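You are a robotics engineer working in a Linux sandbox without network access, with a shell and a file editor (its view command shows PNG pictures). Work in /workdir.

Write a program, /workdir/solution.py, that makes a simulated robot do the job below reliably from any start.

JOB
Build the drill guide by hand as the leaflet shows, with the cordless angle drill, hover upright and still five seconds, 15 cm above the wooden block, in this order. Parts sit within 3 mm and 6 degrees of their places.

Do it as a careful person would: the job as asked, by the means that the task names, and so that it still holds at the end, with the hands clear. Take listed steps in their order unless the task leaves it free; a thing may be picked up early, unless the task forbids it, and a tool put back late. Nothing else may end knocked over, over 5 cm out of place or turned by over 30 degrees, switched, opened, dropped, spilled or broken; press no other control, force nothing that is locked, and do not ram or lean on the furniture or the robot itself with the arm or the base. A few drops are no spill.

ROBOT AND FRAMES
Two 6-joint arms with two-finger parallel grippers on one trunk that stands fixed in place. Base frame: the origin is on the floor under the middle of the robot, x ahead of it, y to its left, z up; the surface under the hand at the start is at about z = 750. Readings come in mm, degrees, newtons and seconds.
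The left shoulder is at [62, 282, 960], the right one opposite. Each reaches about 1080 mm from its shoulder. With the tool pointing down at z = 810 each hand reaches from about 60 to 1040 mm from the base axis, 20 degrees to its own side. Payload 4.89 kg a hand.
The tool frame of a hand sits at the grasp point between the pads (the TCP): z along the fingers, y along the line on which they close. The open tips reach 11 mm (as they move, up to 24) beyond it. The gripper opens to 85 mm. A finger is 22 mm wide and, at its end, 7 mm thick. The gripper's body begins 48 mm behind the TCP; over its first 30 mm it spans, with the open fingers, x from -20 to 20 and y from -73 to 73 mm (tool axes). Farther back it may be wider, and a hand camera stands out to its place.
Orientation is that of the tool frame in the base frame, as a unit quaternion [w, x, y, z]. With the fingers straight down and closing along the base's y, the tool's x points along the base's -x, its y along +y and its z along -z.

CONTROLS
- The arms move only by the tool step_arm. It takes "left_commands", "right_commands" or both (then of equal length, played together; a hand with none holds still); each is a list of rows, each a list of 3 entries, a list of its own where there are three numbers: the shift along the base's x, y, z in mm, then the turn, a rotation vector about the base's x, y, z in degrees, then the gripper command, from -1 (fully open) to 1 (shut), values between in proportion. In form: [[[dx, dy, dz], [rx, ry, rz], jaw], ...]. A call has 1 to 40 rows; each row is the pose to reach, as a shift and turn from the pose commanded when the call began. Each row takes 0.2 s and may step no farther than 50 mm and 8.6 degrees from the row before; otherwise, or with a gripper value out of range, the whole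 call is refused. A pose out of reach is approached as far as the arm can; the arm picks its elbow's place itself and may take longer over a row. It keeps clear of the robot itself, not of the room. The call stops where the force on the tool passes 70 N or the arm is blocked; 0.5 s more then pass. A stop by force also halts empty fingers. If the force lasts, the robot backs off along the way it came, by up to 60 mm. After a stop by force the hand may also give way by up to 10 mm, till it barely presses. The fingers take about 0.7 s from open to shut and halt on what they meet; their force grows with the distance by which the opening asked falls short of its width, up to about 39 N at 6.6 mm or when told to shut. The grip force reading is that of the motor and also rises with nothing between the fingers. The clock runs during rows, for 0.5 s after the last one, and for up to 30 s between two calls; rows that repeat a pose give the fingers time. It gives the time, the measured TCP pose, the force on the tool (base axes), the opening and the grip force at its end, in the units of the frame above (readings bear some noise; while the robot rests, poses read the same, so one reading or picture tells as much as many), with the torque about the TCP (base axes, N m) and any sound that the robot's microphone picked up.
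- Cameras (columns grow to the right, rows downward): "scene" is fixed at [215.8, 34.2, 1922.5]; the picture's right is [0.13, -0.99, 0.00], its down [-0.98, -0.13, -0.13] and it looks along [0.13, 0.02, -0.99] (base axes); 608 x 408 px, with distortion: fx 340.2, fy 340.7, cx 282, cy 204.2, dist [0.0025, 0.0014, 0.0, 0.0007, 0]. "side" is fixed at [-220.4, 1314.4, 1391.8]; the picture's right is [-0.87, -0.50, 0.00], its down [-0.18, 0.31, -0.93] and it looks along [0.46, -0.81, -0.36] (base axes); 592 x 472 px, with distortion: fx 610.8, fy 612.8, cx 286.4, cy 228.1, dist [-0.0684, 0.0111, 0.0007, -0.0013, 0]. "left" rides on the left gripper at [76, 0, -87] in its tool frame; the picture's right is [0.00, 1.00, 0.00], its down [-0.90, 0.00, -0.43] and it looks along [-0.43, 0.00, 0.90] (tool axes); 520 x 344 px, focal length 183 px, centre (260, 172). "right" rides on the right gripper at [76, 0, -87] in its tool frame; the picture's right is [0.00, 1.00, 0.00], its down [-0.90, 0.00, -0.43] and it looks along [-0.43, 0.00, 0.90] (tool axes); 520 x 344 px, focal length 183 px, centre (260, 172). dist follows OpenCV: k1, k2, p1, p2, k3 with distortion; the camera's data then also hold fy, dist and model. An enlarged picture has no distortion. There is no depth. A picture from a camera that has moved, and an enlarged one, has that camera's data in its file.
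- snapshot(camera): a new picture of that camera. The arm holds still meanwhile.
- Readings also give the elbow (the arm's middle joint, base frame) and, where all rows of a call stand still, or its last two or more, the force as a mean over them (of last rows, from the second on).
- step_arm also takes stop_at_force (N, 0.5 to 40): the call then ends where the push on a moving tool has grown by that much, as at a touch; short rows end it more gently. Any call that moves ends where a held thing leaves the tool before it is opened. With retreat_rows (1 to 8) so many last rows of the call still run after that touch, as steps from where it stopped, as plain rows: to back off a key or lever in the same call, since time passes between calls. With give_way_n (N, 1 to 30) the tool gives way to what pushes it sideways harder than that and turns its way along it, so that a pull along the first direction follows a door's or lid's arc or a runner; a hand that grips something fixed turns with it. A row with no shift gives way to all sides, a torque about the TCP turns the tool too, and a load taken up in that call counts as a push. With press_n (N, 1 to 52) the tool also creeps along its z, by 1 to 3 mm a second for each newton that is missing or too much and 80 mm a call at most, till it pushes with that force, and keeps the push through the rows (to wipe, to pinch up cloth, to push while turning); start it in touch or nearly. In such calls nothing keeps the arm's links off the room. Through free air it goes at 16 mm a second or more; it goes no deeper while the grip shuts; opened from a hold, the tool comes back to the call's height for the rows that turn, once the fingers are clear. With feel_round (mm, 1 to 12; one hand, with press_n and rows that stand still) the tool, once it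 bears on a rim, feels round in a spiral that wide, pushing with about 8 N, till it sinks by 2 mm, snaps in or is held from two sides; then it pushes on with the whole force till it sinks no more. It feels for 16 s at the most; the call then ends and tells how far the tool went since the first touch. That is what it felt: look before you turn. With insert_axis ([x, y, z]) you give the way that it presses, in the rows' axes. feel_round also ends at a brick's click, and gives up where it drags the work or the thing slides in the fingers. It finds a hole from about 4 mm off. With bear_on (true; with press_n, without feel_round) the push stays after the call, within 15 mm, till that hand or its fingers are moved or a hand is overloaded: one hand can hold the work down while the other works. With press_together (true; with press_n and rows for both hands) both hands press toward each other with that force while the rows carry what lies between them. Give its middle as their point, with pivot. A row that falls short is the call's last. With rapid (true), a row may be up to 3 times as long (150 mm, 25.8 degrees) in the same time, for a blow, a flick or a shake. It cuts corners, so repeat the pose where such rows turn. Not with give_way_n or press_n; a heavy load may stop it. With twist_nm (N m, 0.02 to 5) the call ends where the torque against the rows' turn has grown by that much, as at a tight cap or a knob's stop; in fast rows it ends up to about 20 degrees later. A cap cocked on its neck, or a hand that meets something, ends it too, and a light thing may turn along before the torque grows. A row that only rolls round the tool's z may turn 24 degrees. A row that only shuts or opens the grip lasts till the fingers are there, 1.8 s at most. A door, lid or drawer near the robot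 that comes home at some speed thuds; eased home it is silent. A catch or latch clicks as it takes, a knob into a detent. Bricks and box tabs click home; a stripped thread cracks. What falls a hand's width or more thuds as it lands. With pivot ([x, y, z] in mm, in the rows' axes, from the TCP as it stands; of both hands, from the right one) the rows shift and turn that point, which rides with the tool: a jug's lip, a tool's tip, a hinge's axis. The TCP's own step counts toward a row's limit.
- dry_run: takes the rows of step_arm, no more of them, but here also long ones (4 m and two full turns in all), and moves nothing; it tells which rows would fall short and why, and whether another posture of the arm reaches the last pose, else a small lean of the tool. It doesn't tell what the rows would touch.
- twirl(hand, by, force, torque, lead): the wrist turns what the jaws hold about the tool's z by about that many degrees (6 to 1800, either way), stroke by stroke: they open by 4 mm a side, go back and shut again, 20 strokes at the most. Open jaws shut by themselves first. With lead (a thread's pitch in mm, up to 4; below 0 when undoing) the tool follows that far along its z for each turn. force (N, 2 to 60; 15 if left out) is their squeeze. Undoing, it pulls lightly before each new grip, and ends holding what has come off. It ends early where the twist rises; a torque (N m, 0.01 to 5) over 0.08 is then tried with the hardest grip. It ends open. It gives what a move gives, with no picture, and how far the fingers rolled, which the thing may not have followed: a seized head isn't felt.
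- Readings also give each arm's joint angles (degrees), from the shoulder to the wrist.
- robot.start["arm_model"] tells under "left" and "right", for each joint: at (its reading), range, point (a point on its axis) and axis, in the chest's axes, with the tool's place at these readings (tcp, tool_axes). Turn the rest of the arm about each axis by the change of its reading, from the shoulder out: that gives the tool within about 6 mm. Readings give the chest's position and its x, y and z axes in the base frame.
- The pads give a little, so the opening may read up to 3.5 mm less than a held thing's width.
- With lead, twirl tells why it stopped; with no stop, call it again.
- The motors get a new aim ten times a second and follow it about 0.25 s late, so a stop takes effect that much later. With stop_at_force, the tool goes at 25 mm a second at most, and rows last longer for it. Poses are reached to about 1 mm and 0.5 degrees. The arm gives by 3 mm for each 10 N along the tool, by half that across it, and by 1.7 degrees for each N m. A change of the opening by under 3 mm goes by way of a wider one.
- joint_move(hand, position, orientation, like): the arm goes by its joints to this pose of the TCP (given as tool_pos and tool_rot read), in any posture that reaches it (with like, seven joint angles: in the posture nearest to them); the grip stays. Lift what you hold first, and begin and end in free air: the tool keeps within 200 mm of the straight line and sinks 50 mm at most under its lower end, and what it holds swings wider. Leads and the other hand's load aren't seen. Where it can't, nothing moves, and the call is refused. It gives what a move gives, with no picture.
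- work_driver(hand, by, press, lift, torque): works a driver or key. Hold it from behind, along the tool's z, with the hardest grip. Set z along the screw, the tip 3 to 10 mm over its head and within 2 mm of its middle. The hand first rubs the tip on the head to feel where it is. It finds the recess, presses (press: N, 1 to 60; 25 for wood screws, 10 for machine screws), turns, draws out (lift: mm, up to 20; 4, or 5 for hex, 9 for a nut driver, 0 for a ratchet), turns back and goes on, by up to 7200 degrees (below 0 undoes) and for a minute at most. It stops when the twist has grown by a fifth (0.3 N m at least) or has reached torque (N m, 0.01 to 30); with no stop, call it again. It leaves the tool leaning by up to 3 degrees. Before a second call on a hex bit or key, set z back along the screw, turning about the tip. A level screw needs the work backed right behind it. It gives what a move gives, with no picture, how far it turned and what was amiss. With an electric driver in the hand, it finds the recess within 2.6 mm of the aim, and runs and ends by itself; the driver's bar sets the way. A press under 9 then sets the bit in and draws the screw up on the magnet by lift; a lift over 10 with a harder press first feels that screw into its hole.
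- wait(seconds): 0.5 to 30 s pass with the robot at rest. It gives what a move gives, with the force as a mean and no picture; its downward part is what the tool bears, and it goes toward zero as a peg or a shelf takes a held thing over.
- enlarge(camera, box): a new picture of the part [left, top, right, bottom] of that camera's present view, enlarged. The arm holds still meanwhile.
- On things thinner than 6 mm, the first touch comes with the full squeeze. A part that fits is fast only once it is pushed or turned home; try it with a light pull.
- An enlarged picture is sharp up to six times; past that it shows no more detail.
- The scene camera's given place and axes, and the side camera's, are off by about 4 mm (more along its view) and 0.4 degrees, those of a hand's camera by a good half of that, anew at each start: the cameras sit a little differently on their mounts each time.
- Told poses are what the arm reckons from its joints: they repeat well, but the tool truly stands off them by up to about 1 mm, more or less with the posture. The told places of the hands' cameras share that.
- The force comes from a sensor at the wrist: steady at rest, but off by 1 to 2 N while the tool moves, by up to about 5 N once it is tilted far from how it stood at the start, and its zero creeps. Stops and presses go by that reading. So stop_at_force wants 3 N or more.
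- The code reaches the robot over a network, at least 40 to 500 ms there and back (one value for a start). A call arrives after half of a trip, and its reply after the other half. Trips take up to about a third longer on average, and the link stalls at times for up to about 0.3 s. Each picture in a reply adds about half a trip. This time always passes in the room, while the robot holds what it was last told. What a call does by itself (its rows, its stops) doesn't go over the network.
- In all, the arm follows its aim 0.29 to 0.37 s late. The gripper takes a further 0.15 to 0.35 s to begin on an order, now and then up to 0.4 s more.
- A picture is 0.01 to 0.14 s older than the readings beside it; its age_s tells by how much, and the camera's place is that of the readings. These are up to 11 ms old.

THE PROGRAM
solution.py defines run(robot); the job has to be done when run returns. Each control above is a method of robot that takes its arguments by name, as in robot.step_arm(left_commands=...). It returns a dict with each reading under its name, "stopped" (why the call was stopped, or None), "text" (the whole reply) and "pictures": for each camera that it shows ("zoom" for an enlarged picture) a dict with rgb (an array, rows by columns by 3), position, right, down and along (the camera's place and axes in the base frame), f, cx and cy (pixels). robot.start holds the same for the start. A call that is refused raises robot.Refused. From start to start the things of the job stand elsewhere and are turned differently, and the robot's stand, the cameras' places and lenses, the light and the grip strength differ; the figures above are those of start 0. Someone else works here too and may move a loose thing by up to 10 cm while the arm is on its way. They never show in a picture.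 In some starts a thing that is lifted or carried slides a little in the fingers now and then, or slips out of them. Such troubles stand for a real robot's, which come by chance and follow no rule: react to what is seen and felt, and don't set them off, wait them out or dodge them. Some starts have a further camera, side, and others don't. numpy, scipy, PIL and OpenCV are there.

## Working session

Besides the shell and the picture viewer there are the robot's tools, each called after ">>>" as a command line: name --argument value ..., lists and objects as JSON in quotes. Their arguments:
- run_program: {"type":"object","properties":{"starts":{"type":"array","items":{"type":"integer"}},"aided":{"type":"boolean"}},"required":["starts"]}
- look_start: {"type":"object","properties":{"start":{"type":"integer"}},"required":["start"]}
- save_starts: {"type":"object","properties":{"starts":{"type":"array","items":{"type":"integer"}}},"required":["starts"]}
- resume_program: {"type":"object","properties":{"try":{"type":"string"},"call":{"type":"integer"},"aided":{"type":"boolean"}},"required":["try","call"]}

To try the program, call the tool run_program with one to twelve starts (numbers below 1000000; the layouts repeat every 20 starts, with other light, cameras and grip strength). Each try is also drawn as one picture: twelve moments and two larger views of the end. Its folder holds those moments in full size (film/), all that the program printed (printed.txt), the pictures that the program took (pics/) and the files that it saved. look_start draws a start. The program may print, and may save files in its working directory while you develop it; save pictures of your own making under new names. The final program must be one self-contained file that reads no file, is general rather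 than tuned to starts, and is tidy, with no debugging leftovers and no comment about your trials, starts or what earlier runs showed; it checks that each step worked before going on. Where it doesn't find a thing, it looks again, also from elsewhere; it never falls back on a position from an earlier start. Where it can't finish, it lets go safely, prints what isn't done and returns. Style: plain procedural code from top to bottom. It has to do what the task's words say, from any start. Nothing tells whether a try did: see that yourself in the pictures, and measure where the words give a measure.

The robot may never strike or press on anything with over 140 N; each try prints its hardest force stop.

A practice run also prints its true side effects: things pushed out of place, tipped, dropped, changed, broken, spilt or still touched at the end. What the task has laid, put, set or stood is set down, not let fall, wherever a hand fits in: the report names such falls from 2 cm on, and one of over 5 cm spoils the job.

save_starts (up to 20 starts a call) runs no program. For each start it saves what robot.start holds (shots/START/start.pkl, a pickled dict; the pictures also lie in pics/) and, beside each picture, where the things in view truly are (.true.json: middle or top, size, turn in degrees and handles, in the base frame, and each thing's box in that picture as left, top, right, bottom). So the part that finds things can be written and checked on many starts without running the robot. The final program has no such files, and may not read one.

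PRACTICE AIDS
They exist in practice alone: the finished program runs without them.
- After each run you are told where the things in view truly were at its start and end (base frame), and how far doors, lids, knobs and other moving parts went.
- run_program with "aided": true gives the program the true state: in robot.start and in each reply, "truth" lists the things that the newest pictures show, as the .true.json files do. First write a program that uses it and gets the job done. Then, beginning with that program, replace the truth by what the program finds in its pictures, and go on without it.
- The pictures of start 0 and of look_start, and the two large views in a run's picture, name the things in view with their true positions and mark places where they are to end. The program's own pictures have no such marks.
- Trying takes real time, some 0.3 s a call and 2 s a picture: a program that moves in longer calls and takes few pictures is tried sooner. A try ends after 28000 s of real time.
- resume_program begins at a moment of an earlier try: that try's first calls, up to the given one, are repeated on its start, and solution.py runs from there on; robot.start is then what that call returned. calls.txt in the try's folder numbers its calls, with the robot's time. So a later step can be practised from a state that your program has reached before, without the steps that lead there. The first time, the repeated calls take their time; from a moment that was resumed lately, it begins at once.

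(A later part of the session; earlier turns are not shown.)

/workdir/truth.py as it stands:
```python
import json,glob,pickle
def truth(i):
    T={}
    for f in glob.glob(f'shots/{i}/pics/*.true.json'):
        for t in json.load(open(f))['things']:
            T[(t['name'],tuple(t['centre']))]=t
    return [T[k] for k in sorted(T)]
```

>>> run_program --starts '[302,303,307,309,310,312,316,317,320,324,326,334]'

```text
start 302: the program ran to its end; ended at 735 s after 307 calls; force stops 0; side effects: none; picture: runs/029_start302/film.png
truly, at the start (base frame, mm): guide post middle [655.0, 124.0, 799.0], turned 40.0 degrees; guide post middle [639.0, -97.0, 799.0], turned 118.0 degrees; guide bar middle [313.0, -71.0, 785.0], turned 100.0 degrees; gold drill bushing middle [411.0, -217.0, 779.0], turned 175.0 degrees; black drill bushing middle [548.0, -85.0, 779.0], turned 39.0 degrees; gold drill bushing middle [554.0, -170.0, 779.0], turned 20.0 degrees; cordless angle drill middle [678.0, 12.0, 956.0], turned -65.0 degrees; wooden block middle [506.0, 208.0, 806.0], turned 90.0 degrees; gold drill bit middle [705.0, -45.0, 1074.0], turned -36.0 degrees; drill chuck middle [687.0, -6.0, 1074.0], turned to -0.0 degrees (shut 0.0, open 360.0); drill direction switch middle [675.0, 20.0, 974.0], slid to -0.0 (shut -5.0, open 5.0); drill trigger middle [680.0, 8.0, 941.0], slid to -0.0 (shut 0.0, open 7.0); masking tape strip middle [752.0, 409.0, 750.0], turned 170.0 degrees; bar clamp middle [374.0, 305.0, 681.0], turned 152.0 degrees; two amp-hour battery pack middle [679.0, 10.0, 798.0], turned -65.0 degrees; drill guide leaflet middle [533.0, 598.0, 883.0], turned -91.0 degrees
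truly, at the end (base frame, mm): guide post middle [601.0, 220.0, 858.0], turned 101.0 degrees; guide post middle [448.0, 219.0, 858.0], turned -152.0 degrees; guide bar middle [525.0, 220.0, 878.0], turned -180.0 degrees; gold drill bushing middle [487.0, 220.0, 880.0], turned 121.0 degrees; black drill bushing middle [525.0, 220.0, 880.0], turned 70.0 degrees; gold drill bushing middle [563.0, 220.0, 880.0], turned 93.0 degrees; cordless angle drill middle [679.0, 15.0, 956.0], turned -65.0 degrees; wooden block middle [507.0, 208.0, 806.0], turned 90.0 degrees; drill guide leaflet middle [533.0, 598.0, 883.0], turned -91.0 degrees
truly, parts that move: drill chuck turns from 0 (shut) to 360 (open) degrees: -0 at the start, -0 to -0 on the way, -0 at the end; drill direction switch slides from -5 (shut) to 5 (open) mm: -0 at the start, -0 to -0 on the way, 0 at the end; drill trigger slides from 0 (shut) to 7 (open) mm: -0 at the start, -0 to -0 on the way, -0 at the end; sliding clamp jaw slides from 0 (shut) to 135 (open) mm: 41.7 at the start, 41.7 to 41.7 on the way, 41.7 at the end
Trouble: the gold bushing slipped out
The guide is built, and the drill has hovered over the block.

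start 303: the program ran to its end; ended at 506 s after 217 calls; force stops 0; side effects: none; picture: runs/029_start303/film.png
truly, at the start (base frame, mm): guide post middle [572.0, -21.0, 799.0], turned -52.0 degrees; guide post middle [533.0, -249.0, 799.0], turned -16.0 degrees; guide bar middle [302.0, -132.0, 773.0], turned -83.0 degrees; gold drill bushing middle [636.0, -98.0, 779.0], turned 106.0 degrees; black drill bushing middle [460.0, -262.0, 779.0], turned 46.0 degrees; gold drill bushing middle [643.0, -162.0, 779.0], turned -71.0 degrees; cordless angle drill middle [728.0, -137.0, 956.0], turned -65.0 degrees; wooden block middle [556.0, 58.0, 806.0], turned 90.0 degrees; gold drill bit middle [755.0, -195.0, 1074.0], turned -36.0 degrees; drill chuck middle [737.0, -156.0, 1074.0], turned to -0.0 degrees (shut 0.0, open 360.0); drill direction switch middle [725.0, -130.0, 974.0], slid to -0.0 (shut -5.0, open 5.0); drill trigger middle [730.0, -141.0, 941.0], slid to -0.0 (shut 0.0, open 7.0); two amp-hour battery pack middle [729.0, -140.0, 798.0], turned -65.0 degrees; bar clamp middle [424.0, 155.0, 681.0], turned 152.0 degrees; plywood sheet middle [582.0, -158.0, 756.0], turned 90.0 degrees; guide parts board middle [385.0, -210.0, 781.0], turned -90.0 degrees
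truly, at the end (base frame, mm): guide post middle [499.0, 70.0, 858.0], turned -51.0 degrees; guide post middle [651.0, 69.0, 858.0], turned 59.0 degrees; guide bar middle [574.0, 70.0, 878.0], turned 0.0 degrees; gold drill bushing middle [613.0, 69.0, 880.0], turned 151.0 degrees; black drill bushing middle [574.0, 69.0, 880.0], turned 90.0 degrees; gold drill bushing middle [536.0, 70.0, 880.0], turned -56.0 degrees; cordless angle drill middle [729.0, -137.0, 956.0], turned -65.0 degrees; wooden block middle [556.0, 58.0, 806.0], turned 90.0 degrees; drill guide leaflet middle [553.0, 439.0, 883.0], turned -98.0 degrees
truly, parts that move: drill chuck turns from 0 (shut) to 360 (open) degrees: -0 at the start, -0 to -0 on the way, 0 at the end; drill direction switch slides from -5 (shut) to 5 (open) mm: -0 at the start, -0 to -0 on the way, 0 at the end; drill trigger slides from 0 (shut) to 7 (open) mm: -0 at the start, -0 to -0 on the way, -0 at the end; sliding clamp jaw slides from 0 (shut) to 135 (open) mm: 41.7 at the start, 41.7 to 41.7 on the way, 41.7 at the end
The guide is built, and the drill has hovered over the block.

start 307: the program ran to its end; ended at 532 s after 216 calls; force stops 0; side effects: none; picture: runs/029_start307/film.png
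truly, at the start (base frame, mm): guide post middle [569.0, -184.0, 799.0], turned -144.0 degrees; guide post middle [498.0, -71.0, 799.0], turned 80.0 degrees; guide bar middle [337.0, -13.0, 784.0], turned 119.0 degrees; gold drill bushing middle [534.0, -16.0, 779.0], turned -21.0 degrees; black drill bushing middle [527.0, 110.0, 779.0], turned 16.0 degrees; gold drill bushing middle [669.0, -93.0, 779.0], turned 54.0 degrees; cordless angle drill middle [728.0, 12.0, 956.0], turned -65.0 degrees; wooden block middle [556.0, 208.0, 806.0], turned 90.0 degrees; gold drill bit middle [755.0, -45.0, 1074.0], turned -35.0 degrees; drill direction switch middle [725.0, 20.0, 974.0], slid to -0.0 (shut -5.0, open 5.0); drill chuck middle [737.0, -6.0, 1074.0], turned to -0.0 degrees (shut 0.0, open 360.0); drill trigger middle [730.0, 8.0, 941.0], slid to -0.0 (shut 0.0, open 7.0); bar clamp middle [424.0, 305.0, 681.0], turned 152.0 degrees; plywood sheet middle [582.0, -9.0, 756.0], turned 90.0 degrees; two amp-hour battery pack middle [729.0, 10.0, 798.0], turned -65.0 degrees; drill guide leaflet middle [559.0, 580.0, 883.0], turned -85.0 degrees
truly, at the end (base frame, mm): guide post middle [499.0, 219.0, 858.0], turned -129.0 degrees; guide post middle [651.0, 220.0, 858.0], turned 95.0 degrees; guide bar middle [575.0, 220.0, 878.0], turned -180.0 degrees; gold drill bushing middle [614.0, 220.0, 880.0], turned -51.0 degrees; black drill bushing middle [576.0, 220.0, 880.0], turned 16.0 degrees; gold drill bushing middle [538.0, 220.0, 880.0], turned 114.0 degrees; cordless angle drill middle [730.0, 12.0, 956.0], turned -64.0 degrees; wooden block middle [557.0, 208.0, 806.0], turned 90.0 degrees; drill guide leaflet middle [559.0, 580.0, 883.0], turned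 -85.0 degrees
truly, parts that move: drill direction switch slides from -5 (shut) to 5 (open) mm: -0 at the start, -0 to -0 on the way, 0 at the end; drill chuck turns from 0 (shut) to 360 (open) degrees: -0 at the start, -0 to -0 on the way, -0 at the end; drill trigger slides from 0 (shut) to 7 (open) mm: -0 at the start, -0 to -0 on the way, -0 at the end; sliding clamp jaw slides from 0 (shut) to 135 (open) mm: 41.7 at the start, 41.7 to 41.7 on the way, 41.7 at the end; clamp pump lever turns from 0 (shut) to 19 (open) degrees: -0 at the start, -0 to -0 on the way, -0 at the end
The guide is built, and the drill has hovered over the block.

start 309: the program ran to its end; ended at 586 s after 243 calls; force stops 0; side effects: none; picture: runs/029_start309/film.png
truly, at the start (base frame, mm): guide post middle [527.0, 37.0, 799.0], turned -21.0 degrees; guide post middle [509.0, 84.0, 799.0], turned -59.0 degrees; guide bar middle [330.0, -102.0, 784.0], turned -74.0 degrees; gold drill bushing middle [589.0, -156.0, 779.0], turned -21.0 degrees; black drill bushing middle [427.0, -215.0, 779.0], turned 163.0 degrees; gold drill bushing middle [639.0, 102.0, 779.0], turned -123.0 degrees; cordless angle drill middle [728.0, 12.0, 956.0], turned -65.0 degrees; wooden block middle [556.0, 208.0, 806.0], turned 90.0 degrees; gold drill bit middle [755.0, -45.0, 1074.0], turned -35.0 degrees; drill chuck middle [737.0, -6.0, 1074.0], turned to -0.0 degrees (shut 0.0, open 360.0); guide parts board middle [385.0, -60.0, 781.0], turned -90.0 degrees; plywood sheet middle [582.0, -9.0, 756.0], turned 90.0 degrees; two amp-hour battery pack middle [729.0, 10.0, 798.0], turned -65.0 degrees; bar clamp middle [424.0, 305.0, 681.0], turned 152.0 degrees
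truly, at the end (base frame, mm): guide post middle [650.0, 219.0, 858.0], turned -20.0 degrees; guide post middle [498.0, 219.0, 858.0], turned -59.0 degrees; guide bar middle [574.0, 219.0, 878.0], turned 0.0 degrees; gold drill bushing middle [611.0, 218.0, 880.0], turned 24.0 degrees; black drill bushing middle [573.0, 218.0, 880.0], turned -120.0 degrees; gold drill bushing middle [536.0, 218.0, 880.0], turned -168.0 degrees; cordless angle drill middle [732.0, 12.0, 956.0], turned -61.0 degrees; wooden block middle [557.0, 208.0, 806.0], turned 90.0 degrees; drill guide leaflet middle [560.0, 602.0, 883.0], turned -88.0 degrees
truly, parts that move: drill chuck turns from 0 (shut) to 360 (open) degrees: -0 at the start, -0 to -0 on the way, 0 at the end; drill direction switch slides from -5 (shut) to 5 (open) mm: -0 at the start, -0 to -0 on the way, 0 at the end; drill trigger slides from 0 (shut) to 7 (open) mm: -0 at the start, -0 to -0 on the way, -0 at the end; sliding clamp jaw slides from 0 (shut) to 135 (open) mm: 41.7 at the start, 41.7 to 41.7 on the way, 41.7 at the end; clamp pump lever turns from 0 (shut) to 19 (open) degrees: -0 at the start, -0 to -0 on the way, -0 at the end
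Trouble: the black bushing slipped out
The guide is built, and the drill has hovered over the block.

start 310: the program ran to its end; ended at 589 s after 249 calls; force stops 0; side effects: none; picture: runs/029_start310/film.png
truly, at the start (base frame, mm): guide post middle [511.0, -110.0, 799.0], turned 16.0 degrees; guide post middle [627.0, 114.0, 799.0], turned 153.0 degrees; guide bar middle [350.0, -60.0, 785.0], turned -90.0 degrees; gold drill bushing middle [518.0, 114.0, 779.0], turned 69.0 degrees; black drill bushing middle [602.0, 1.0, 779.0], turned -133.0 degrees; gold drill bushing middle [511.0, 33.0, 779.0], turned -79.0 degrees; cordless angle drill middle [728.0, 12.0, 956.0], turned -65.0 degrees; wooden block middle [556.0, 208.0, 806.0], turned 90.0 degrees; gold drill bit middle [755.0, -45.0, 1074.0], turned -36.0 degrees; drill chuck middle [737.0, -6.0, 1074.0], turned to -0.0 degrees (shut 0.0, open 360.0); drill direction switch middle [725.0, 20.0, 974.0], slid to -0.0 (shut -5.0, open 5.0); drill trigger middle [730.0, 8.0, 941.0], slid to -0.0 (shut 0.0, open 7.0); bar clamp middle [424.0, 305.0, 681.0], turned 152.0 degrees
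truly, at the end (base frame, mm): guide post middle [651.0, 220.0, 858.0], turned 29.0 degrees; guide post middle [499.0, 220.0, 858.0], turned -173.0 degrees; guide bar middle [575.0, 220.0, 878.0], turned 0.0 degrees; gold drill bushing middle [537.0, 221.0, 880.0], turned 24.0 degrees; black drill bushing middle [575.0, 221.0, 880.0], turned -148.0 degrees; gold drill bushing middle [613.0, 221.0, 880.0], turned -34.0 degrees; cordless angle drill middle [730.0, 13.0, 956.0], turned -64.0 degrees; wooden block middle [557.0, 208.0, 806.0], turned 90.0 degrees; drill guide leaflet middle [536.0, 595.0, 883.0], turned -89.0 degrees
truly, parts that move: drill chuck turns from 0 (shut) to 360 (open) degrees: -0 at the start, -0 to -0 on the way, 0 at the end; drill direction switch slides from -5 (shut) to 5 (open) mm: -0 at the start, -0 to -0 on the way, 0 at the end; drill trigger slides from 0 (shut) to 7 (open) mm: -0 at the start, -0 to -0 on the way, -0 at the end; sliding clamp jaw slides from 0 (shut) to 135 (open) mm: 41.7 at the start, 41.7 to 41.7 on the way, 41.7 at the end
Trouble: the post slipped out
The guide is built, and the drill has hovered over the block.

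start 312: the program ran to its end; ended at 552 s after 217 calls; force stops 0; side effects: none; picture: runs/029_start312/film.png
truly, at the start (base frame, mm): guide post middle [587.0, 16.0, 799.0], turned -179.0 degrees; guide post middle [549.0, 116.0, 799.0], turned -124.0 degrees; guide bar middle [335.0, -172.0, 779.0], turned 76.0 degrees; gold drill bushing middle [645.0, -132.0, 779.0], turned -57.0 degrees; black drill bushing middle [506.0, -231.0, 779.0], turned -32.0 degrees; gold drill bushing middle [688.0, -89.0, 779.0], turned 176.0 degrees; cordless angle drill middle [728.0, 12.0, 956.0], turned -65.0 degrees; wooden block middle [556.0, 208.0, 806.0], turned 90.0 degrees; drill chuck middle [737.0, -6.0, 1074.0], turned to -0.0 degrees (shut 0.0, open 360.0); drill direction switch middle [725.0, 20.0, 974.0], slid to -0.0 (shut -5.0, open 5.0); drill trigger middle [730.0, 8.0, 941.0], slid to -0.0 (shut 0.0, open 7.0); gold drill bit middle [755.0, -45.0, 1074.0], turned -35.0 degrees; bar clamp middle [424.0, 305.0, 681.0], turned 152.0 degrees; plywood sheet middle [582.0, -9.0, 756.0], turned 90.0 degrees
truly, at the end (base frame, mm): guide post middle [651.0, 220.0, 858.0], turned -89.0 degrees; guide post middle [499.0, 220.0, 858.0], turned -124.0 degrees; guide bar middle [575.0, 220.0, 878.0], turned 180.0 degrees; gold drill bushing middle [537.0, 220.0, 880.0], turned -27.0 degrees; black drill bushing middle [575.0, 220.0, 880.0], turned 43.0 degrees; gold drill bushing middle [613.0, 220.0, 880.0], turned -139.0 degrees; cordless angle drill middle [729.0, 13.0, 956.0], turned -65.0 degrees; wooden block middle [557.0, 208.0, 806.0], turned 90.0 degrees; drill guide leaflet middle [575.0, 589.0, 883.0], turned -83.0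 degrees
truly, parts that move: drill chuck turns from 0 (shut) to 360 (open) degrees: -0 at the start, -0 to -0 on the way, -0 at the end; drill direction switch slides from -5 (shut) to 5 (open) mm: -0 at the start, -0 to -0 on the way, 0 at the end; drill trigger slides from 0 (shut) to 7 (open) mm: -0 at the start, -0 to -0 on the way, -0 at the end; sliding clamp jaw slides from 0 (shut) to 135 (open) mm: 41.7 at the start, 41.7 to 41.7 on the way, 41.7 at the end
The guide is built, and the drill has hovered over the block.

start 316: the program ran to its end; ended at 742 s after 308 calls; force stops 0; side effects: none; picture: runs/029_start316/film.png
truly, at the start (base frame, mm): guide post middle [548.0, -105.0, 799.0], turned 8.0 degrees; guide post middle [402.0, 43.0, 799.0], turned -157.0 degrees; guide bar middle [300.0, -110.0, 785.0], turned -90.0 degrees; gold drill bushing middle [591.0, -74.0, 779.0], turned 146.0 degrees; black drill bushing middle [421.0, -48.0, 779.0], turned 98.0 degrees; gold drill bushing middle [509.0, -104.0, 779.0], turned 76.0 degrees; cordless angle drill middle [678.0, -37.0, 956.0], turned -65.0 degrees; wooden block middle [506.0, 158.0, 806.0], turned 90.0 degrees; drill chuck middle [687.0, -56.0, 1074.0], turned to -0.0 degrees (shut 0.0, open 360.0); drill direction switch middle [675.0, -30.0, 974.0], slid to -0.0 (shut -5.0, open 5.0); gold drill bit middle [705.0, -95.0, 1074.0], turned -35.0 degrees; drill trigger middle [680.0, -41.0, 941.0], slid to -0.0 (shut 0.0, open 7.0); two amp-hour battery pack middle [679.0, -40.0, 798.0], turned -65.0 degrees; bar clamp middle [374.0, 255.0, 681.0], turned 152.0 degrees
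truly, at the end (base frame, mm): guide post middle [601.0, 170.0, 858.0], turned -1.0 degrees; guide post middle [449.0, 170.0, 858.0], turned -92.0 degrees; guide bar middle [525.0, 170.0, 878.0], turned 0.0 degrees; gold drill bushing middle [487.0, 170.0, 880.0], turned 161.0 degrees; black drill bushing middle [525.0, 170.0, 880.0], turned 150.0 degrees; gold drill bushing middle [563.0, 170.0, 880.0], turned 76.0 degrees; cordless angle drill middle [680.0, -37.0, 956.0], turned -62.0 degrees; wooden block middle [506.0, 158.0, 806.0], turned 90.0 degrees; drill guide leaflet middle [530.0, 559.0, 883.0], turned -96.0 degrees
truly, parts that move: drill chuck turns from 0 (shut) to 360 (open) degrees: -0 at the start, -0 to -0 on the way, 0 at the end; drill direction switch slides from -5 (shut) to 5 (open) mm: -0 at the start, -0 to -0 on the way, 0 at the end; drill trigger slides from 0 (shut) to 7 (open) mm: -0 at the start, -0 to -0 on the way, -0 at the end; sliding clamp jaw slides from 0 (shut) to 135 (open) mm: 41.7 at the start, 41.7 to 41.7 on the way, 41.7 at the end; clamp pump lever turns from 0 (shut) to 19 (open) degrees: -0 at the start, -0 to -0 on the way, -0 at the end
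Trouble: the post slipped out
Trouble: the post slipped out
Trouble: the black bushing has been moved
The guide is built, and the drill has hovered over the block.

start 317: the program ran to its end; ended at 510 s after 217 calls; force stops 0; side effects: none; picture: runs/029_start317/film.png
truly, at the start (base frame, mm): guide post middle [534.0, 4.0, 799.0], turned 124.0 degrees; guide post middle [638.0, 48.0, 799.0], turned 15.0 degrees; guide bar middle [331.0, 42.0, 785.0], turned -77.0 degrees; gold drill bushing middle [586.0, 45.0, 779.0], turned -42.0 degrees; black drill bushing middle [484.0, -101.0, 779.0], turned -114.0 degrees; gold drill bushing middle [626.0, -27.0, 779.0], turned 147.0 degrees; cordless angle drill middle [728.0, 62.0, 956.0], turned -65.0 degrees; wooden block middle [556.0, 258.0, 806.0], turned 90.0 degrees; gold drill bit middle [755.0, 5.0, 1074.0], turned -36.0 degrees; drill chuck middle [737.0, 44.0, 1074.0], turned to 0.0 degrees (shut 0.0, open 360.0); drill direction switch middle [725.0, 70.0, 974.0], slid to -0.0 (shut -5.0, open 5.0); drill trigger middle [730.0, 58.0, 941.0], slid to -0.0 (shut 0.0, open 7.0); bar clamp middle [424.0, 355.0, 681.0], turned 152.0 degrees; guide parts board middle [385.0, -10.0, 781.0], turned -90.0 degrees
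truly, at the end (base frame, mm): guide post middle [650.0, 270.0, 858.0], turned 139.0 degrees; guide post middle [498.0, 270.0, 858.0], turned 90.0 degrees; guide bar middle [574.0, 270.0, 878.0], turned 0.0 degrees; gold drill bushing middle [612.0, 270.0, 880.0], turned -71.0 degrees; black drill bushing middle [574.0, 271.0, 880.0], turned -69.0 degrees; gold drill bushing middle [535.0, 270.0, 880.0], turned -153.0 degrees; cordless angle drill middle [727.0, 62.0, 956.0], turned -65.0 degrees; wooden block middle [556.0, 258.0, 806.0], turned 90.0 degrees; drill guide leaflet middle [523.0, 644.0, 883.0], turned -90.0 degrees
truly, parts that move: drill chuck turns from 0 (shut) to 360 (open) degrees: 0 at the start, 0 to 0 on the way, 0 at the end; drill direction switch slides from -5 (shut) to 5 (open) mm: -0 at the start, -0 to -0 on the way, 0 at the end; drill trigger slides from 0 (shut) to 7 (open) mm: -0 at the start, -0 to -0 on the way, -0 at the end; sliding clamp jaw slides from 0 (shut) to 135 (open) mm: 41.7 at the start, 41.7 to 41.7 on the way, 41.7 at the end; clamp pump lever turns from 0 (shut) to 19 (open) degrees: -0 at the start, -0 to -0 on the way, -0 at the end
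The guide is built, and the drill has hovered over the block.

start 320: the program ran to its end; ended at 1250 s after 452 calls; force stops 0; side effects: none; picture: runs/029_start320/film.png
truly, at the start (base frame, mm): guide post middle [508.0, -100.0, 773.0], turned 77.0 degrees; guide post middle [611.0, 62.0, 799.0], turned -45.0 degrees; guide bar middle [323.0, -183.0, 779.0], turned 63.0 degrees; gold drill bushing middle [475.0, 55.0, 779.0], turned -26.0 degrees; black drill bushing middle [422.0, 88.0, 779.0], turned 149.0 degrees; gold drill bushing middle [465.0, -145.0, 779.0], turned -77.0 degrees; cordless angle drill middle [728.0, 12.0, 956.0], turned -65.0 degrees; wooden block middle [556.0, 208.0, 806.0], turned 90.0 degrees; gold drill bit middle [755.0, -45.0, 1074.0], turned -35.0 degrees; drill chuck middle [737.0, -6.0, 1074.0], turned to -0.0 degrees (shut 0.0, open 360.0); drill direction switch middle [725.0, 20.0, 974.0], slid to -0.0 (shut -5.0, open 5.0); bar clamp middle [424.0, 305.0, 681.0], turned 152.0 degrees; drill guide leaflet middle [569.0, 572.0, 883.0], turned -92.0 degrees; guide parts board middle [385.0, -60.0, 781.0], turned -90.0 degrees; masking tape strip middle [802.0, 409.0, 750.0], turned 170.0 degrees; plywood sheet middle [582.0, -9.0, 756.0], turned 90.0 degrees
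truly, at the end (base frame, mm): guide post middle [498.0, 220.0, 858.0], turned -135.0 degrees; guide post middle [651.0, 219.0, 858.0], turned -23.0 degrees; guide bar middle [574.0, 220.0, 878.0], turned 180.0 degrees; gold drill bushing middle [612.0, 220.0, 880.0], turned 27.0 degrees; black drill bushing middle [574.0, 220.0, 880.0], turned 148.0 degrees; gold drill bushing middle [536.0, 220.0, 880.0], turned -31.0 degrees; cordless angle drill middle [724.0, -4.0, 956.0], turned -53.0 degrees; wooden block middle [557.0, 207.0, 806.0], turned 90.0 degrees; drill guide leaflet middle [569.0, 572.0, 883.0], turned -92.0 degrees
truly, parts that move: drill chuck turns from 0 (shut) to 360 (open) degrees: -0 at the start, -0 to -0 on the way, 0 at the end; drill direction switch slides from -5 (shut) to 5 (open) mm: -0 at the start, -0 to -0 on the way, 0 at the end; drill trigger slides from 0 (shut) to 7 (open) mm: -0 at the start, -0 to 1 on the way, -0 at the end; sliding clamp jaw slides from 0 (shut) to 135 (open) mm: 41.7 at the start, 41.7 to 41.7 on the way, 41.7 at the end; clamp pump lever turns from 0 (shut) to 19 (open) degrees: -0 at the start, -0 to -0 on the way, -0 at the end
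Trouble: the post slipped out
Trouble: the drill has slipped, and needs a new grip
Trouble: the drill stands off its place
Trouble: no hand can get at the drill
Trouble: no hand can get at the drill
Trouble: no hand can get at the drill
Trouble: no hand can get at the drill
Trouble: no hand can get at the drill
Trouble: no hand can get at the drill
Trouble: no hand can get at the drill
Trouble: no hand can get at the drill
Trouble: no hand can get at the drill
Trouble: no hand can get at the drill
Not done: hover the drill, put the drill back

start 324: the program ran to its end; ended at 655 s after 242 calls; force stops 0; side effects: none; picture: runs/029_start324/film.png
truly, at the start (base frame, mm): guide post middle [505.0, -46.0, 799.0], turned 167.0 degrees; guide post middle [451.0, 7.0, 799.0], turned 46.0 degrees; guide bar middle [337.0, -92.0, 784.0], turned -113.0 degrees; gold drill bushing middle [720.0, 25.0, 779.0], turned -84.0 degrees; black drill bushing middle [579.0, 5.0, 779.0], turned 64.0 degrees; gold drill bushing middle [501.0, -156.0, 779.0], turned -178.0 degrees; cordless angle drill middle [728.0, -87.0, 956.0], turned -65.0 degrees; wooden block middle [556.0, 108.0, 806.0], turned 90.0 degrees; gold drill bit middle [755.0, -145.0, 1074.0], turned -36.0 degrees; drill chuck middle [737.0, -106.0, 1074.0], turned to -0.0 degrees (shut 0.0, open 360.0); drill direction switch middle [725.0, -80.0, 974.0], slid to -0.0 (shut -5.0, open 5.0); drill trigger middle [730.0, -91.0, 941.0], slid to -0.0 (shut 0.0, open 7.0); guide parts board middle [385.0, -160.0, 781.0], turned -90.0 degrees; bar clamp middle [424.0, 205.0, 681.0], turned 152.0 degrees; plywood sheet middle [582.0, -108.0, 756.0], turned 90.0 degrees; drill guide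 leaflet middle [608.0, 437.0, 883.0], turned -90.0 degrees
truly, at the end (base frame, mm): guide post middle [650.0, 120.0, 858.0], turned -163.0 degrees; guide post middle [499.0, 120.0, 858.0], turned 62.0 degrees; guide bar middle [574.0, 120.0, 878.0], turned 180.0 degrees; gold drill bushing middle [612.0, 120.0, 880.0], turned -129.0 degrees; black drill bushing middle [574.0, 120.0, 880.0], turned 110.0 degrees; gold drill bushing middle [536.0, 120.0, 880.0], turned -178.0 degrees; cordless angle drill middle [729.0, -87.0, 956.0], turned -65.0 degrees; wooden block middle [556.0, 108.0, 806.0], turned 90.0 degrees
truly, parts that move: drill chuck turns from 0 (shut) to 360 (open) degrees: -0 at the start, -0 to -0 on the way, 0 at the end; drill direction switch slides from -5 (shut) to 5 (open) mm: -0 at the start, -0 to -0 on the way, 0 at the end; drill trigger slides from 0 (shut) to 7 (open) mm: -0 at the start, -0 to -0 on the way, -0 at the end; sliding clamp jaw slides from 0 (shut) to 135 (open) mm: 41.7 at the start, 41.7 to 41.7 on the way, 41.7 at the end; clamp pump lever turns from 0 (shut) to 19 (open) degrees: -0 at the start, -0 to -0 on the way, -0 at the end
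The guide is built, and the drill has hovered over the block.

start 326: the program ran to its end; ended at 677 s after 260 calls; force stops 0; side effects: none; picture: runs/029_start326/film.png
truly, at the start (base frame, mm): guide post middle [484.0, -34.0, 799.0], turned -2.0 degrees; guide post middle [501.0, 114.0, 773.0], turned 90.0 degrees; guide bar middle [320.0, 44.0, 781.0], turned 118.0 degrees; gold drill bushing middle [490.0, 192.0, 779.0], turned -165.0 degrees; black drill bushing middle [500.0, 16.0, 779.0], turned -80.0 degrees; gold drill bushing middle [691.0, -31.0, 779.0], turned 15.0 degrees; cordless angle drill middle [728.0, 62.0, 956.0], turned -65.0 degrees; wooden block middle [701.0, 246.0, 806.0], turned -77.0 degrees; drill chuck middle [737.0, 44.0, 1074.0], turned to -0.0 degrees (shut 0.0, open 360.0); drill direction switch middle [725.0, 70.0, 974.0], slid to -0.0 (shut -5.0, open 5.0); gold drill bit middle [755.0, 5.0, 1074.0], turned -37.0 degrees; drill trigger middle [730.0, 58.0, 941.0], slid to -0.0 (shut 0.0, open 7.0); guide parts board middle [385.0, -10.0, 781.0], turned -90.0 degrees; bar clamp middle [424.0, 355.0, 681.0], turned 152.0 degrees
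truly, at the end (base frame, mm): guide post middle [760.0, 248.0, 858.0], turned 2.0 degrees; guide post middle [612.0, 213.0, 858.0], turned -151.0 degrees; guide bar middle [686.0, 230.0, 878.0], turned -167.0 degrees; gold drill bushing middle [722.0, 239.0, 880.0], turned -2.0 degrees; black drill bushing middle [686.0, 231.0, 880.0], turned -85.0 degrees; gold drill bushing middle [648.0, 222.0, 880.0], turned 43.0 degrees; cordless angle drill middle [729.0, 63.0, 956.0], turned -65.0 degrees; wooden block middle [700.0, 246.0, 806.0], turned -77.0 degrees; drill guide leaflet middle [560.0, 621.0, 883.0], turned -95.0 degrees
truly, parts that move: drill chuck turns from 0 (shut) to 360 (open) degrees: -0 at the start, -0 to -0 on the way, 0 at the end; drill direction switch slides from -5 (shut) to 5 (open) mm: -0 at the start, -0 to -0 on the way, 0 at the end; drill trigger slides from 0 (shut) to 7 (open) mm: -0 at the start, -0 to -0 on the way, -0 at the end; sliding clamp jaw slides from 0 (shut) to 135 (open) mm: 41.7 at the start, 41.7 to 41.7 on the way, 41.7 at the end
Trouble: the black bushing isn't where it was seen
The guide is built, and the drill has hovered over the block.

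start 334: the program ran to its end; ended at 514 s after 216 calls; force stops 0; side effects: none; picture: runs/029_start334/film.png
truly, at the start (base frame, mm): guide post middle [534.0, -86.0, 799.0], turned 140.0 degrees; guide post middle [439.0, -24.0, 799.0], turned 81.0 degrees; guide bar middle [314.0, -188.0, 783.0], turned -94.0 degrees; gold drill bushing middle [444.0, -268.0, 779.0], turned -23.0 degrees; black drill bushing middle [419.0, -76.0, 779.0], turned -140.0 degrees; gold drill bushing middle [421.0, -206.0, 779.0], turned -113.0 degrees; cordless angle drill middle [678.0, -38.0, 956.0], turned -65.0 degrees; wooden block middle [506.0, 158.0, 806.0], turned 90.0 degrees; gold drill bit middle [705.0, -95.0, 1074.0], turned -35.0 degrees; drill chuck middle [687.0, -56.0, 1074.0], turned to -0.0 degrees (shut 0.0, open 360.0); drill direction switch middle [675.0, -30.0, 974.0], slid to -0.0 (shut -5.0, open 5.0); guide parts board middle [335.0, -110.0, 781.0], turned -90.0 degrees; bar clamp middle [374.0, 255.0, 681.0], turned 152.0 degrees; plywood sheet middle [532.0, -59.0, 756.0], turned 90.0 degrees; two amp-hour battery pack middle [679.0, -40.0, 798.0], turned -65.0 degrees
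truly, at the end (base frame, mm): guide post middle [449.0, 169.0, 858.0], turned 156.0 degrees; guide post middle [601.0, 170.0, 858.0], turned 81.0 degrees; guide bar middle [524.0, 169.0, 878.0], turned 0.0 degrees; gold drill bushing middle [487.0, 168.0, 880.0], turned 22.0 degrees; black drill bushing middle [525.0, 169.0, 880.0], turned -94.0 degrees; gold drill bushing middle [563.0, 169.0, 880.0], turned -67.0 degrees; cordless angle drill middle [679.0, -36.0, 956.0], turned -65.0 degrees; wooden block middle [507.0, 157.0, 806.0], turned 90.0 degrees; drill guide leaflet middle [518.0, 521.0, 883.0], turned -86.0 degrees
truly, parts that move: drill chuck turns from 0 (shut) to 360 (open) degrees: -0 at the start, -0 to -0 on the way, -0 at the end; drill direction switch slides from -5 (shut) to 5 (open) mm: -0 at the start, -0 to -0 on the way, 0 at the end; drill trigger slides from 0 (shut) to 7 (open) mm: -0 at the start, -0 to -0 on the way, -0 at the end; sliding clamp jaw slides from 0 (shut) to 135 (open) mm: 41.7 at the start, 41.7 to 41.7 on the way, 41.7 at the end; clamp pump lever turns from 0 (shut) to 19 (open) degrees: -0 at the start, -0 to -0 on the way, -0 at the end
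The guide is built, and the drill has hovered over the block.
```

```bash
cd /workdir && ls && wc -l src/*.py && md5sum solution.py final_029.py && cat kin.py && cat hook_loose.py
```

```text
base0.py
build.sh
data.py
dev.py
ed.py
exp.py
final_029.py
fk.py
good_014.py
grid.py
hook_loose.py
hov.py
kin.py
kk.sh
lg.sh
moves.py
pics
runs
shots
show.py
solution.py
src
src_014
src_026
src_028
start0
t1.py
t10.py
t11.py
t12.py
t13.py
t14.py
t15.py
t16.py
t17.py
t18.py
t19.py
t2.py
t20.py
t21.py
t22.py
t23.py
t24.py
t25.py
t26.py
t27.py
t28.py
t29.py
t3.py
t30.py
t31.py
t32.py
t33.py
t34.py
t35.py
t36.py
t37.py
t38.py
t39.py
t4.py
t40.py
t41.py
t42.py
t43.py
t44.py
t45.py
t46.py
t47.py
t48.py
t49.py
t5.py
t50.py
t6.py
t7.py
t8.py
t9.py
tile.py
truth.py
v
    84 src/a_head.py
    52 src/b_arm.py
   142 src/c_io.py
   220 src/d_shape.py
   102 src/e_fit.py
   216 src/f_plan.py
   301 src/g_find.py
   227 src/h_grip.py
   264 src/i_measure.py
   358 src/j_job.py
    43 src/z_dev.py
  2009 total
9d85788e77b4b8cbf0cae7d799ce5c66  solution.py
9d85788e77b4b8cbf0cae7d799ce5c66  final_029.py
# kinematic planning test without pictures: kin.py MODE layouts...
import sys,glob,pickle,time,json
for f in sorted(glob.glob('/workdir/src/*.py')): exec(compile(open(f).read(),f,'exec'))
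from truth import truth
class Fake:
    class Refused(Exception): pass
    def wait(s,seconds): return {}
def put(job,hand,p):
    job['aim'][hand]=p; x,y,z,w=Rotation.from_matrix(p[:3,:3]).as_quat()
    job['now'][hand+'_tool_rot']=[w,x,y,z]; job['now'][hand+'_tool_pos']=p[:3,3]-np.mean(job['offsets'][hand],axis=0)
def play_poses(job,hand,poses,widths=None,**o):
    last=job['aim'][hand]
    for p in poses:
        d,a=gap_between(p,last); assert d<50 and a<8.6,(d,a); last=p
    job['now']['time']+=.2*len(poses)+1
    put(job,hand,poses[-1])
    if widths is not None: job['now'][hand+'_grip_width']=widths[-1] if widths[-1] else [w for w in widths if w][-1]+5
    return None
def look(job,hand,points): return {'tool':tool_pose(job,hand)}
def measure_held(job,hand): pass
def still_there(*a): return True
def sits_in_place(*a): return True
def fit_on_block(job,thing,view): return thing['pose']
_ml=measure_loose
def measure_loose(job,hand,thing):
    global CUR; CUR=thing; _ml(job,hand,thing)
def best_fit(*a): return CUR['pose'],1
def refine(kind,guess,*a): return guess,1
def lower_to_touch(job,hand,tool,f,b): put(job,hand,tool); return 0
def show_truth(*a): pass
def find_large_things(*a): pass
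def survey(job): say(job,'views',len(overview(job)))
def calibrate(job,hand): job['levels'][hand]=762.
def setup(i,mode,seed):
    r=Fake(); r.start=pickle.load(open(f'/workdir/shots/{i}/start.pkl','rb')); job=new_job(r); T=truth(i); rng=np.random.default_rng(seed)
    job['things']=from_truth(T)
    sh=[t for t in T if 'plywood' in t['name'] or 'sheet' in t['name']]
    job['plywood']=flat_pose(*sh[0]['centre'][:2],762,sh[0]['yaw']) if sh else the(job,'drill')['pose']@np.linalg.inv(flat_pose(729.1,60.7,762,-65))@flat_pose(581,42,762,90); job['fence']=fence_round(job)
    if not any(t['kind']=='board' for t in job['things']): job['things'].append({'kind':'board','pose':the(job,'drill')['pose']@np.linalg.inv(flat_pose(729.1,60.7,762,-65))@flat_pose(385,-10,762,-90)})
    for k in SLOTS:
        while sum(t['kind']==k for t in job['things'])<len(SLOTS[k]): job['things'].append({'kind':k,'pose':the(job,'drill')['pose']@np.linalg.inv(flat_pose(729.1,60.7,762,-65))@flat_pose(385,-10,762,-90),'t':{'tilt':0}}); job['things'][-1]['pose']=stopovers(job,k)[0][0]['pose']
    for t in job['things']:
        S=SHAPES[t['kind']]
        if 'profile' not in S: continue
        if t['t']['tilt']>45: t['pose']=stances(S,np.r_[t['t']['centre'][:2],762])[2+int(round((t['t']['yaw']-90)/10))%36]
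        elif mode=='drop' and rng.random()<.5:
            for _ in range(99):
                place=np.r_[t['pose'][:2,3]+rng.uniform(-80,80,2),762]; p=stances(S,place)[rng.integers(2,38) if rng.random()<.85 or t['kind']=='post' else 1]
                if distance_to(others(job,t),carry(p,skin(S['solids'],5))).min()>0 and inside_sheet(job,place)>50: t['pose']=p; break
    job['fence']=fence_round(job)
    return job
if __name__=='__main__':
    mode=sys.argv[1]
    for a in sys.argv[2:]:
        s=int(a.rstrip('v')); job=setup(s%20,mode,s); t=time.time(); ATTEMPTS=2
        import io,contextlib
        with contextlib.redirect_stdout(io.StringIO()): work(job)
        L=job['now']['lines']
        if a.endswith('v'): print('\n'.join(L))
        import re
        tk=[re.search(r'take (\w+).* (l|r)\w+ z.* w (\S+) gap (\S+) cost (\S+) to (.*)',l) for l in L if ' take ' in l]
        print(s,'cpu %.0f sim %.0f'%(time.time()-t,job['now']['time']),'OK' if job['hovered'] else 'FAIL',' '.join(m[1][:3]+m[2].upper()+'%.1f'%float(m[5])+('>lie' if re.search('l(80|90)',m[6]) else '>stand' if 'l0.0' in m[6] and m[1]!='drill' else '') for m in tk),[l[6:60] for l in L if 'TROUBLE' in l or ('views' in l and l[-1]!='4')],sum('NO ROUTE' in l for l in L),flush=True)

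_move=move_straight
def move_straight(job,hand,goal,step=40.,**o):
    if holds(job,'drill') and step==10 and not o and not job.get('loosened'):
        job['loosened']=True
        set_fingers(job,hand,56,50.5)
        r=_move(job,hand,goal,step); say(job,'loose lift',opening(job,hand),job['now'][hand+'_gripper_force'],job['now'][hand+'_force'])
        set_fingers(job,hand,0); job['skip']=int(job['robot'].start['left_tool_pos'][0])%2
        if job['skip']: _move(job,hand,shifted(job['aim'][hand],110*UP),10)
        return r
    return _move(job,hand,goal,step,**o)
def carry_on(job):
    if len(job["levels"]) < len(HANDS): find_large_things(job, overview(job))
    for hand in HANDS:
        if hand not in job["levels"]: use_hand(job, hand); calibrate(job, hand)
    survey(job); hover_drill(job)
ATTEMPTS=4

_mh=measure_held
def measure_held(job,hand):
    if job.pop('skip',0): say(job,'SKIP'); return
    _mh(job,hand)
```

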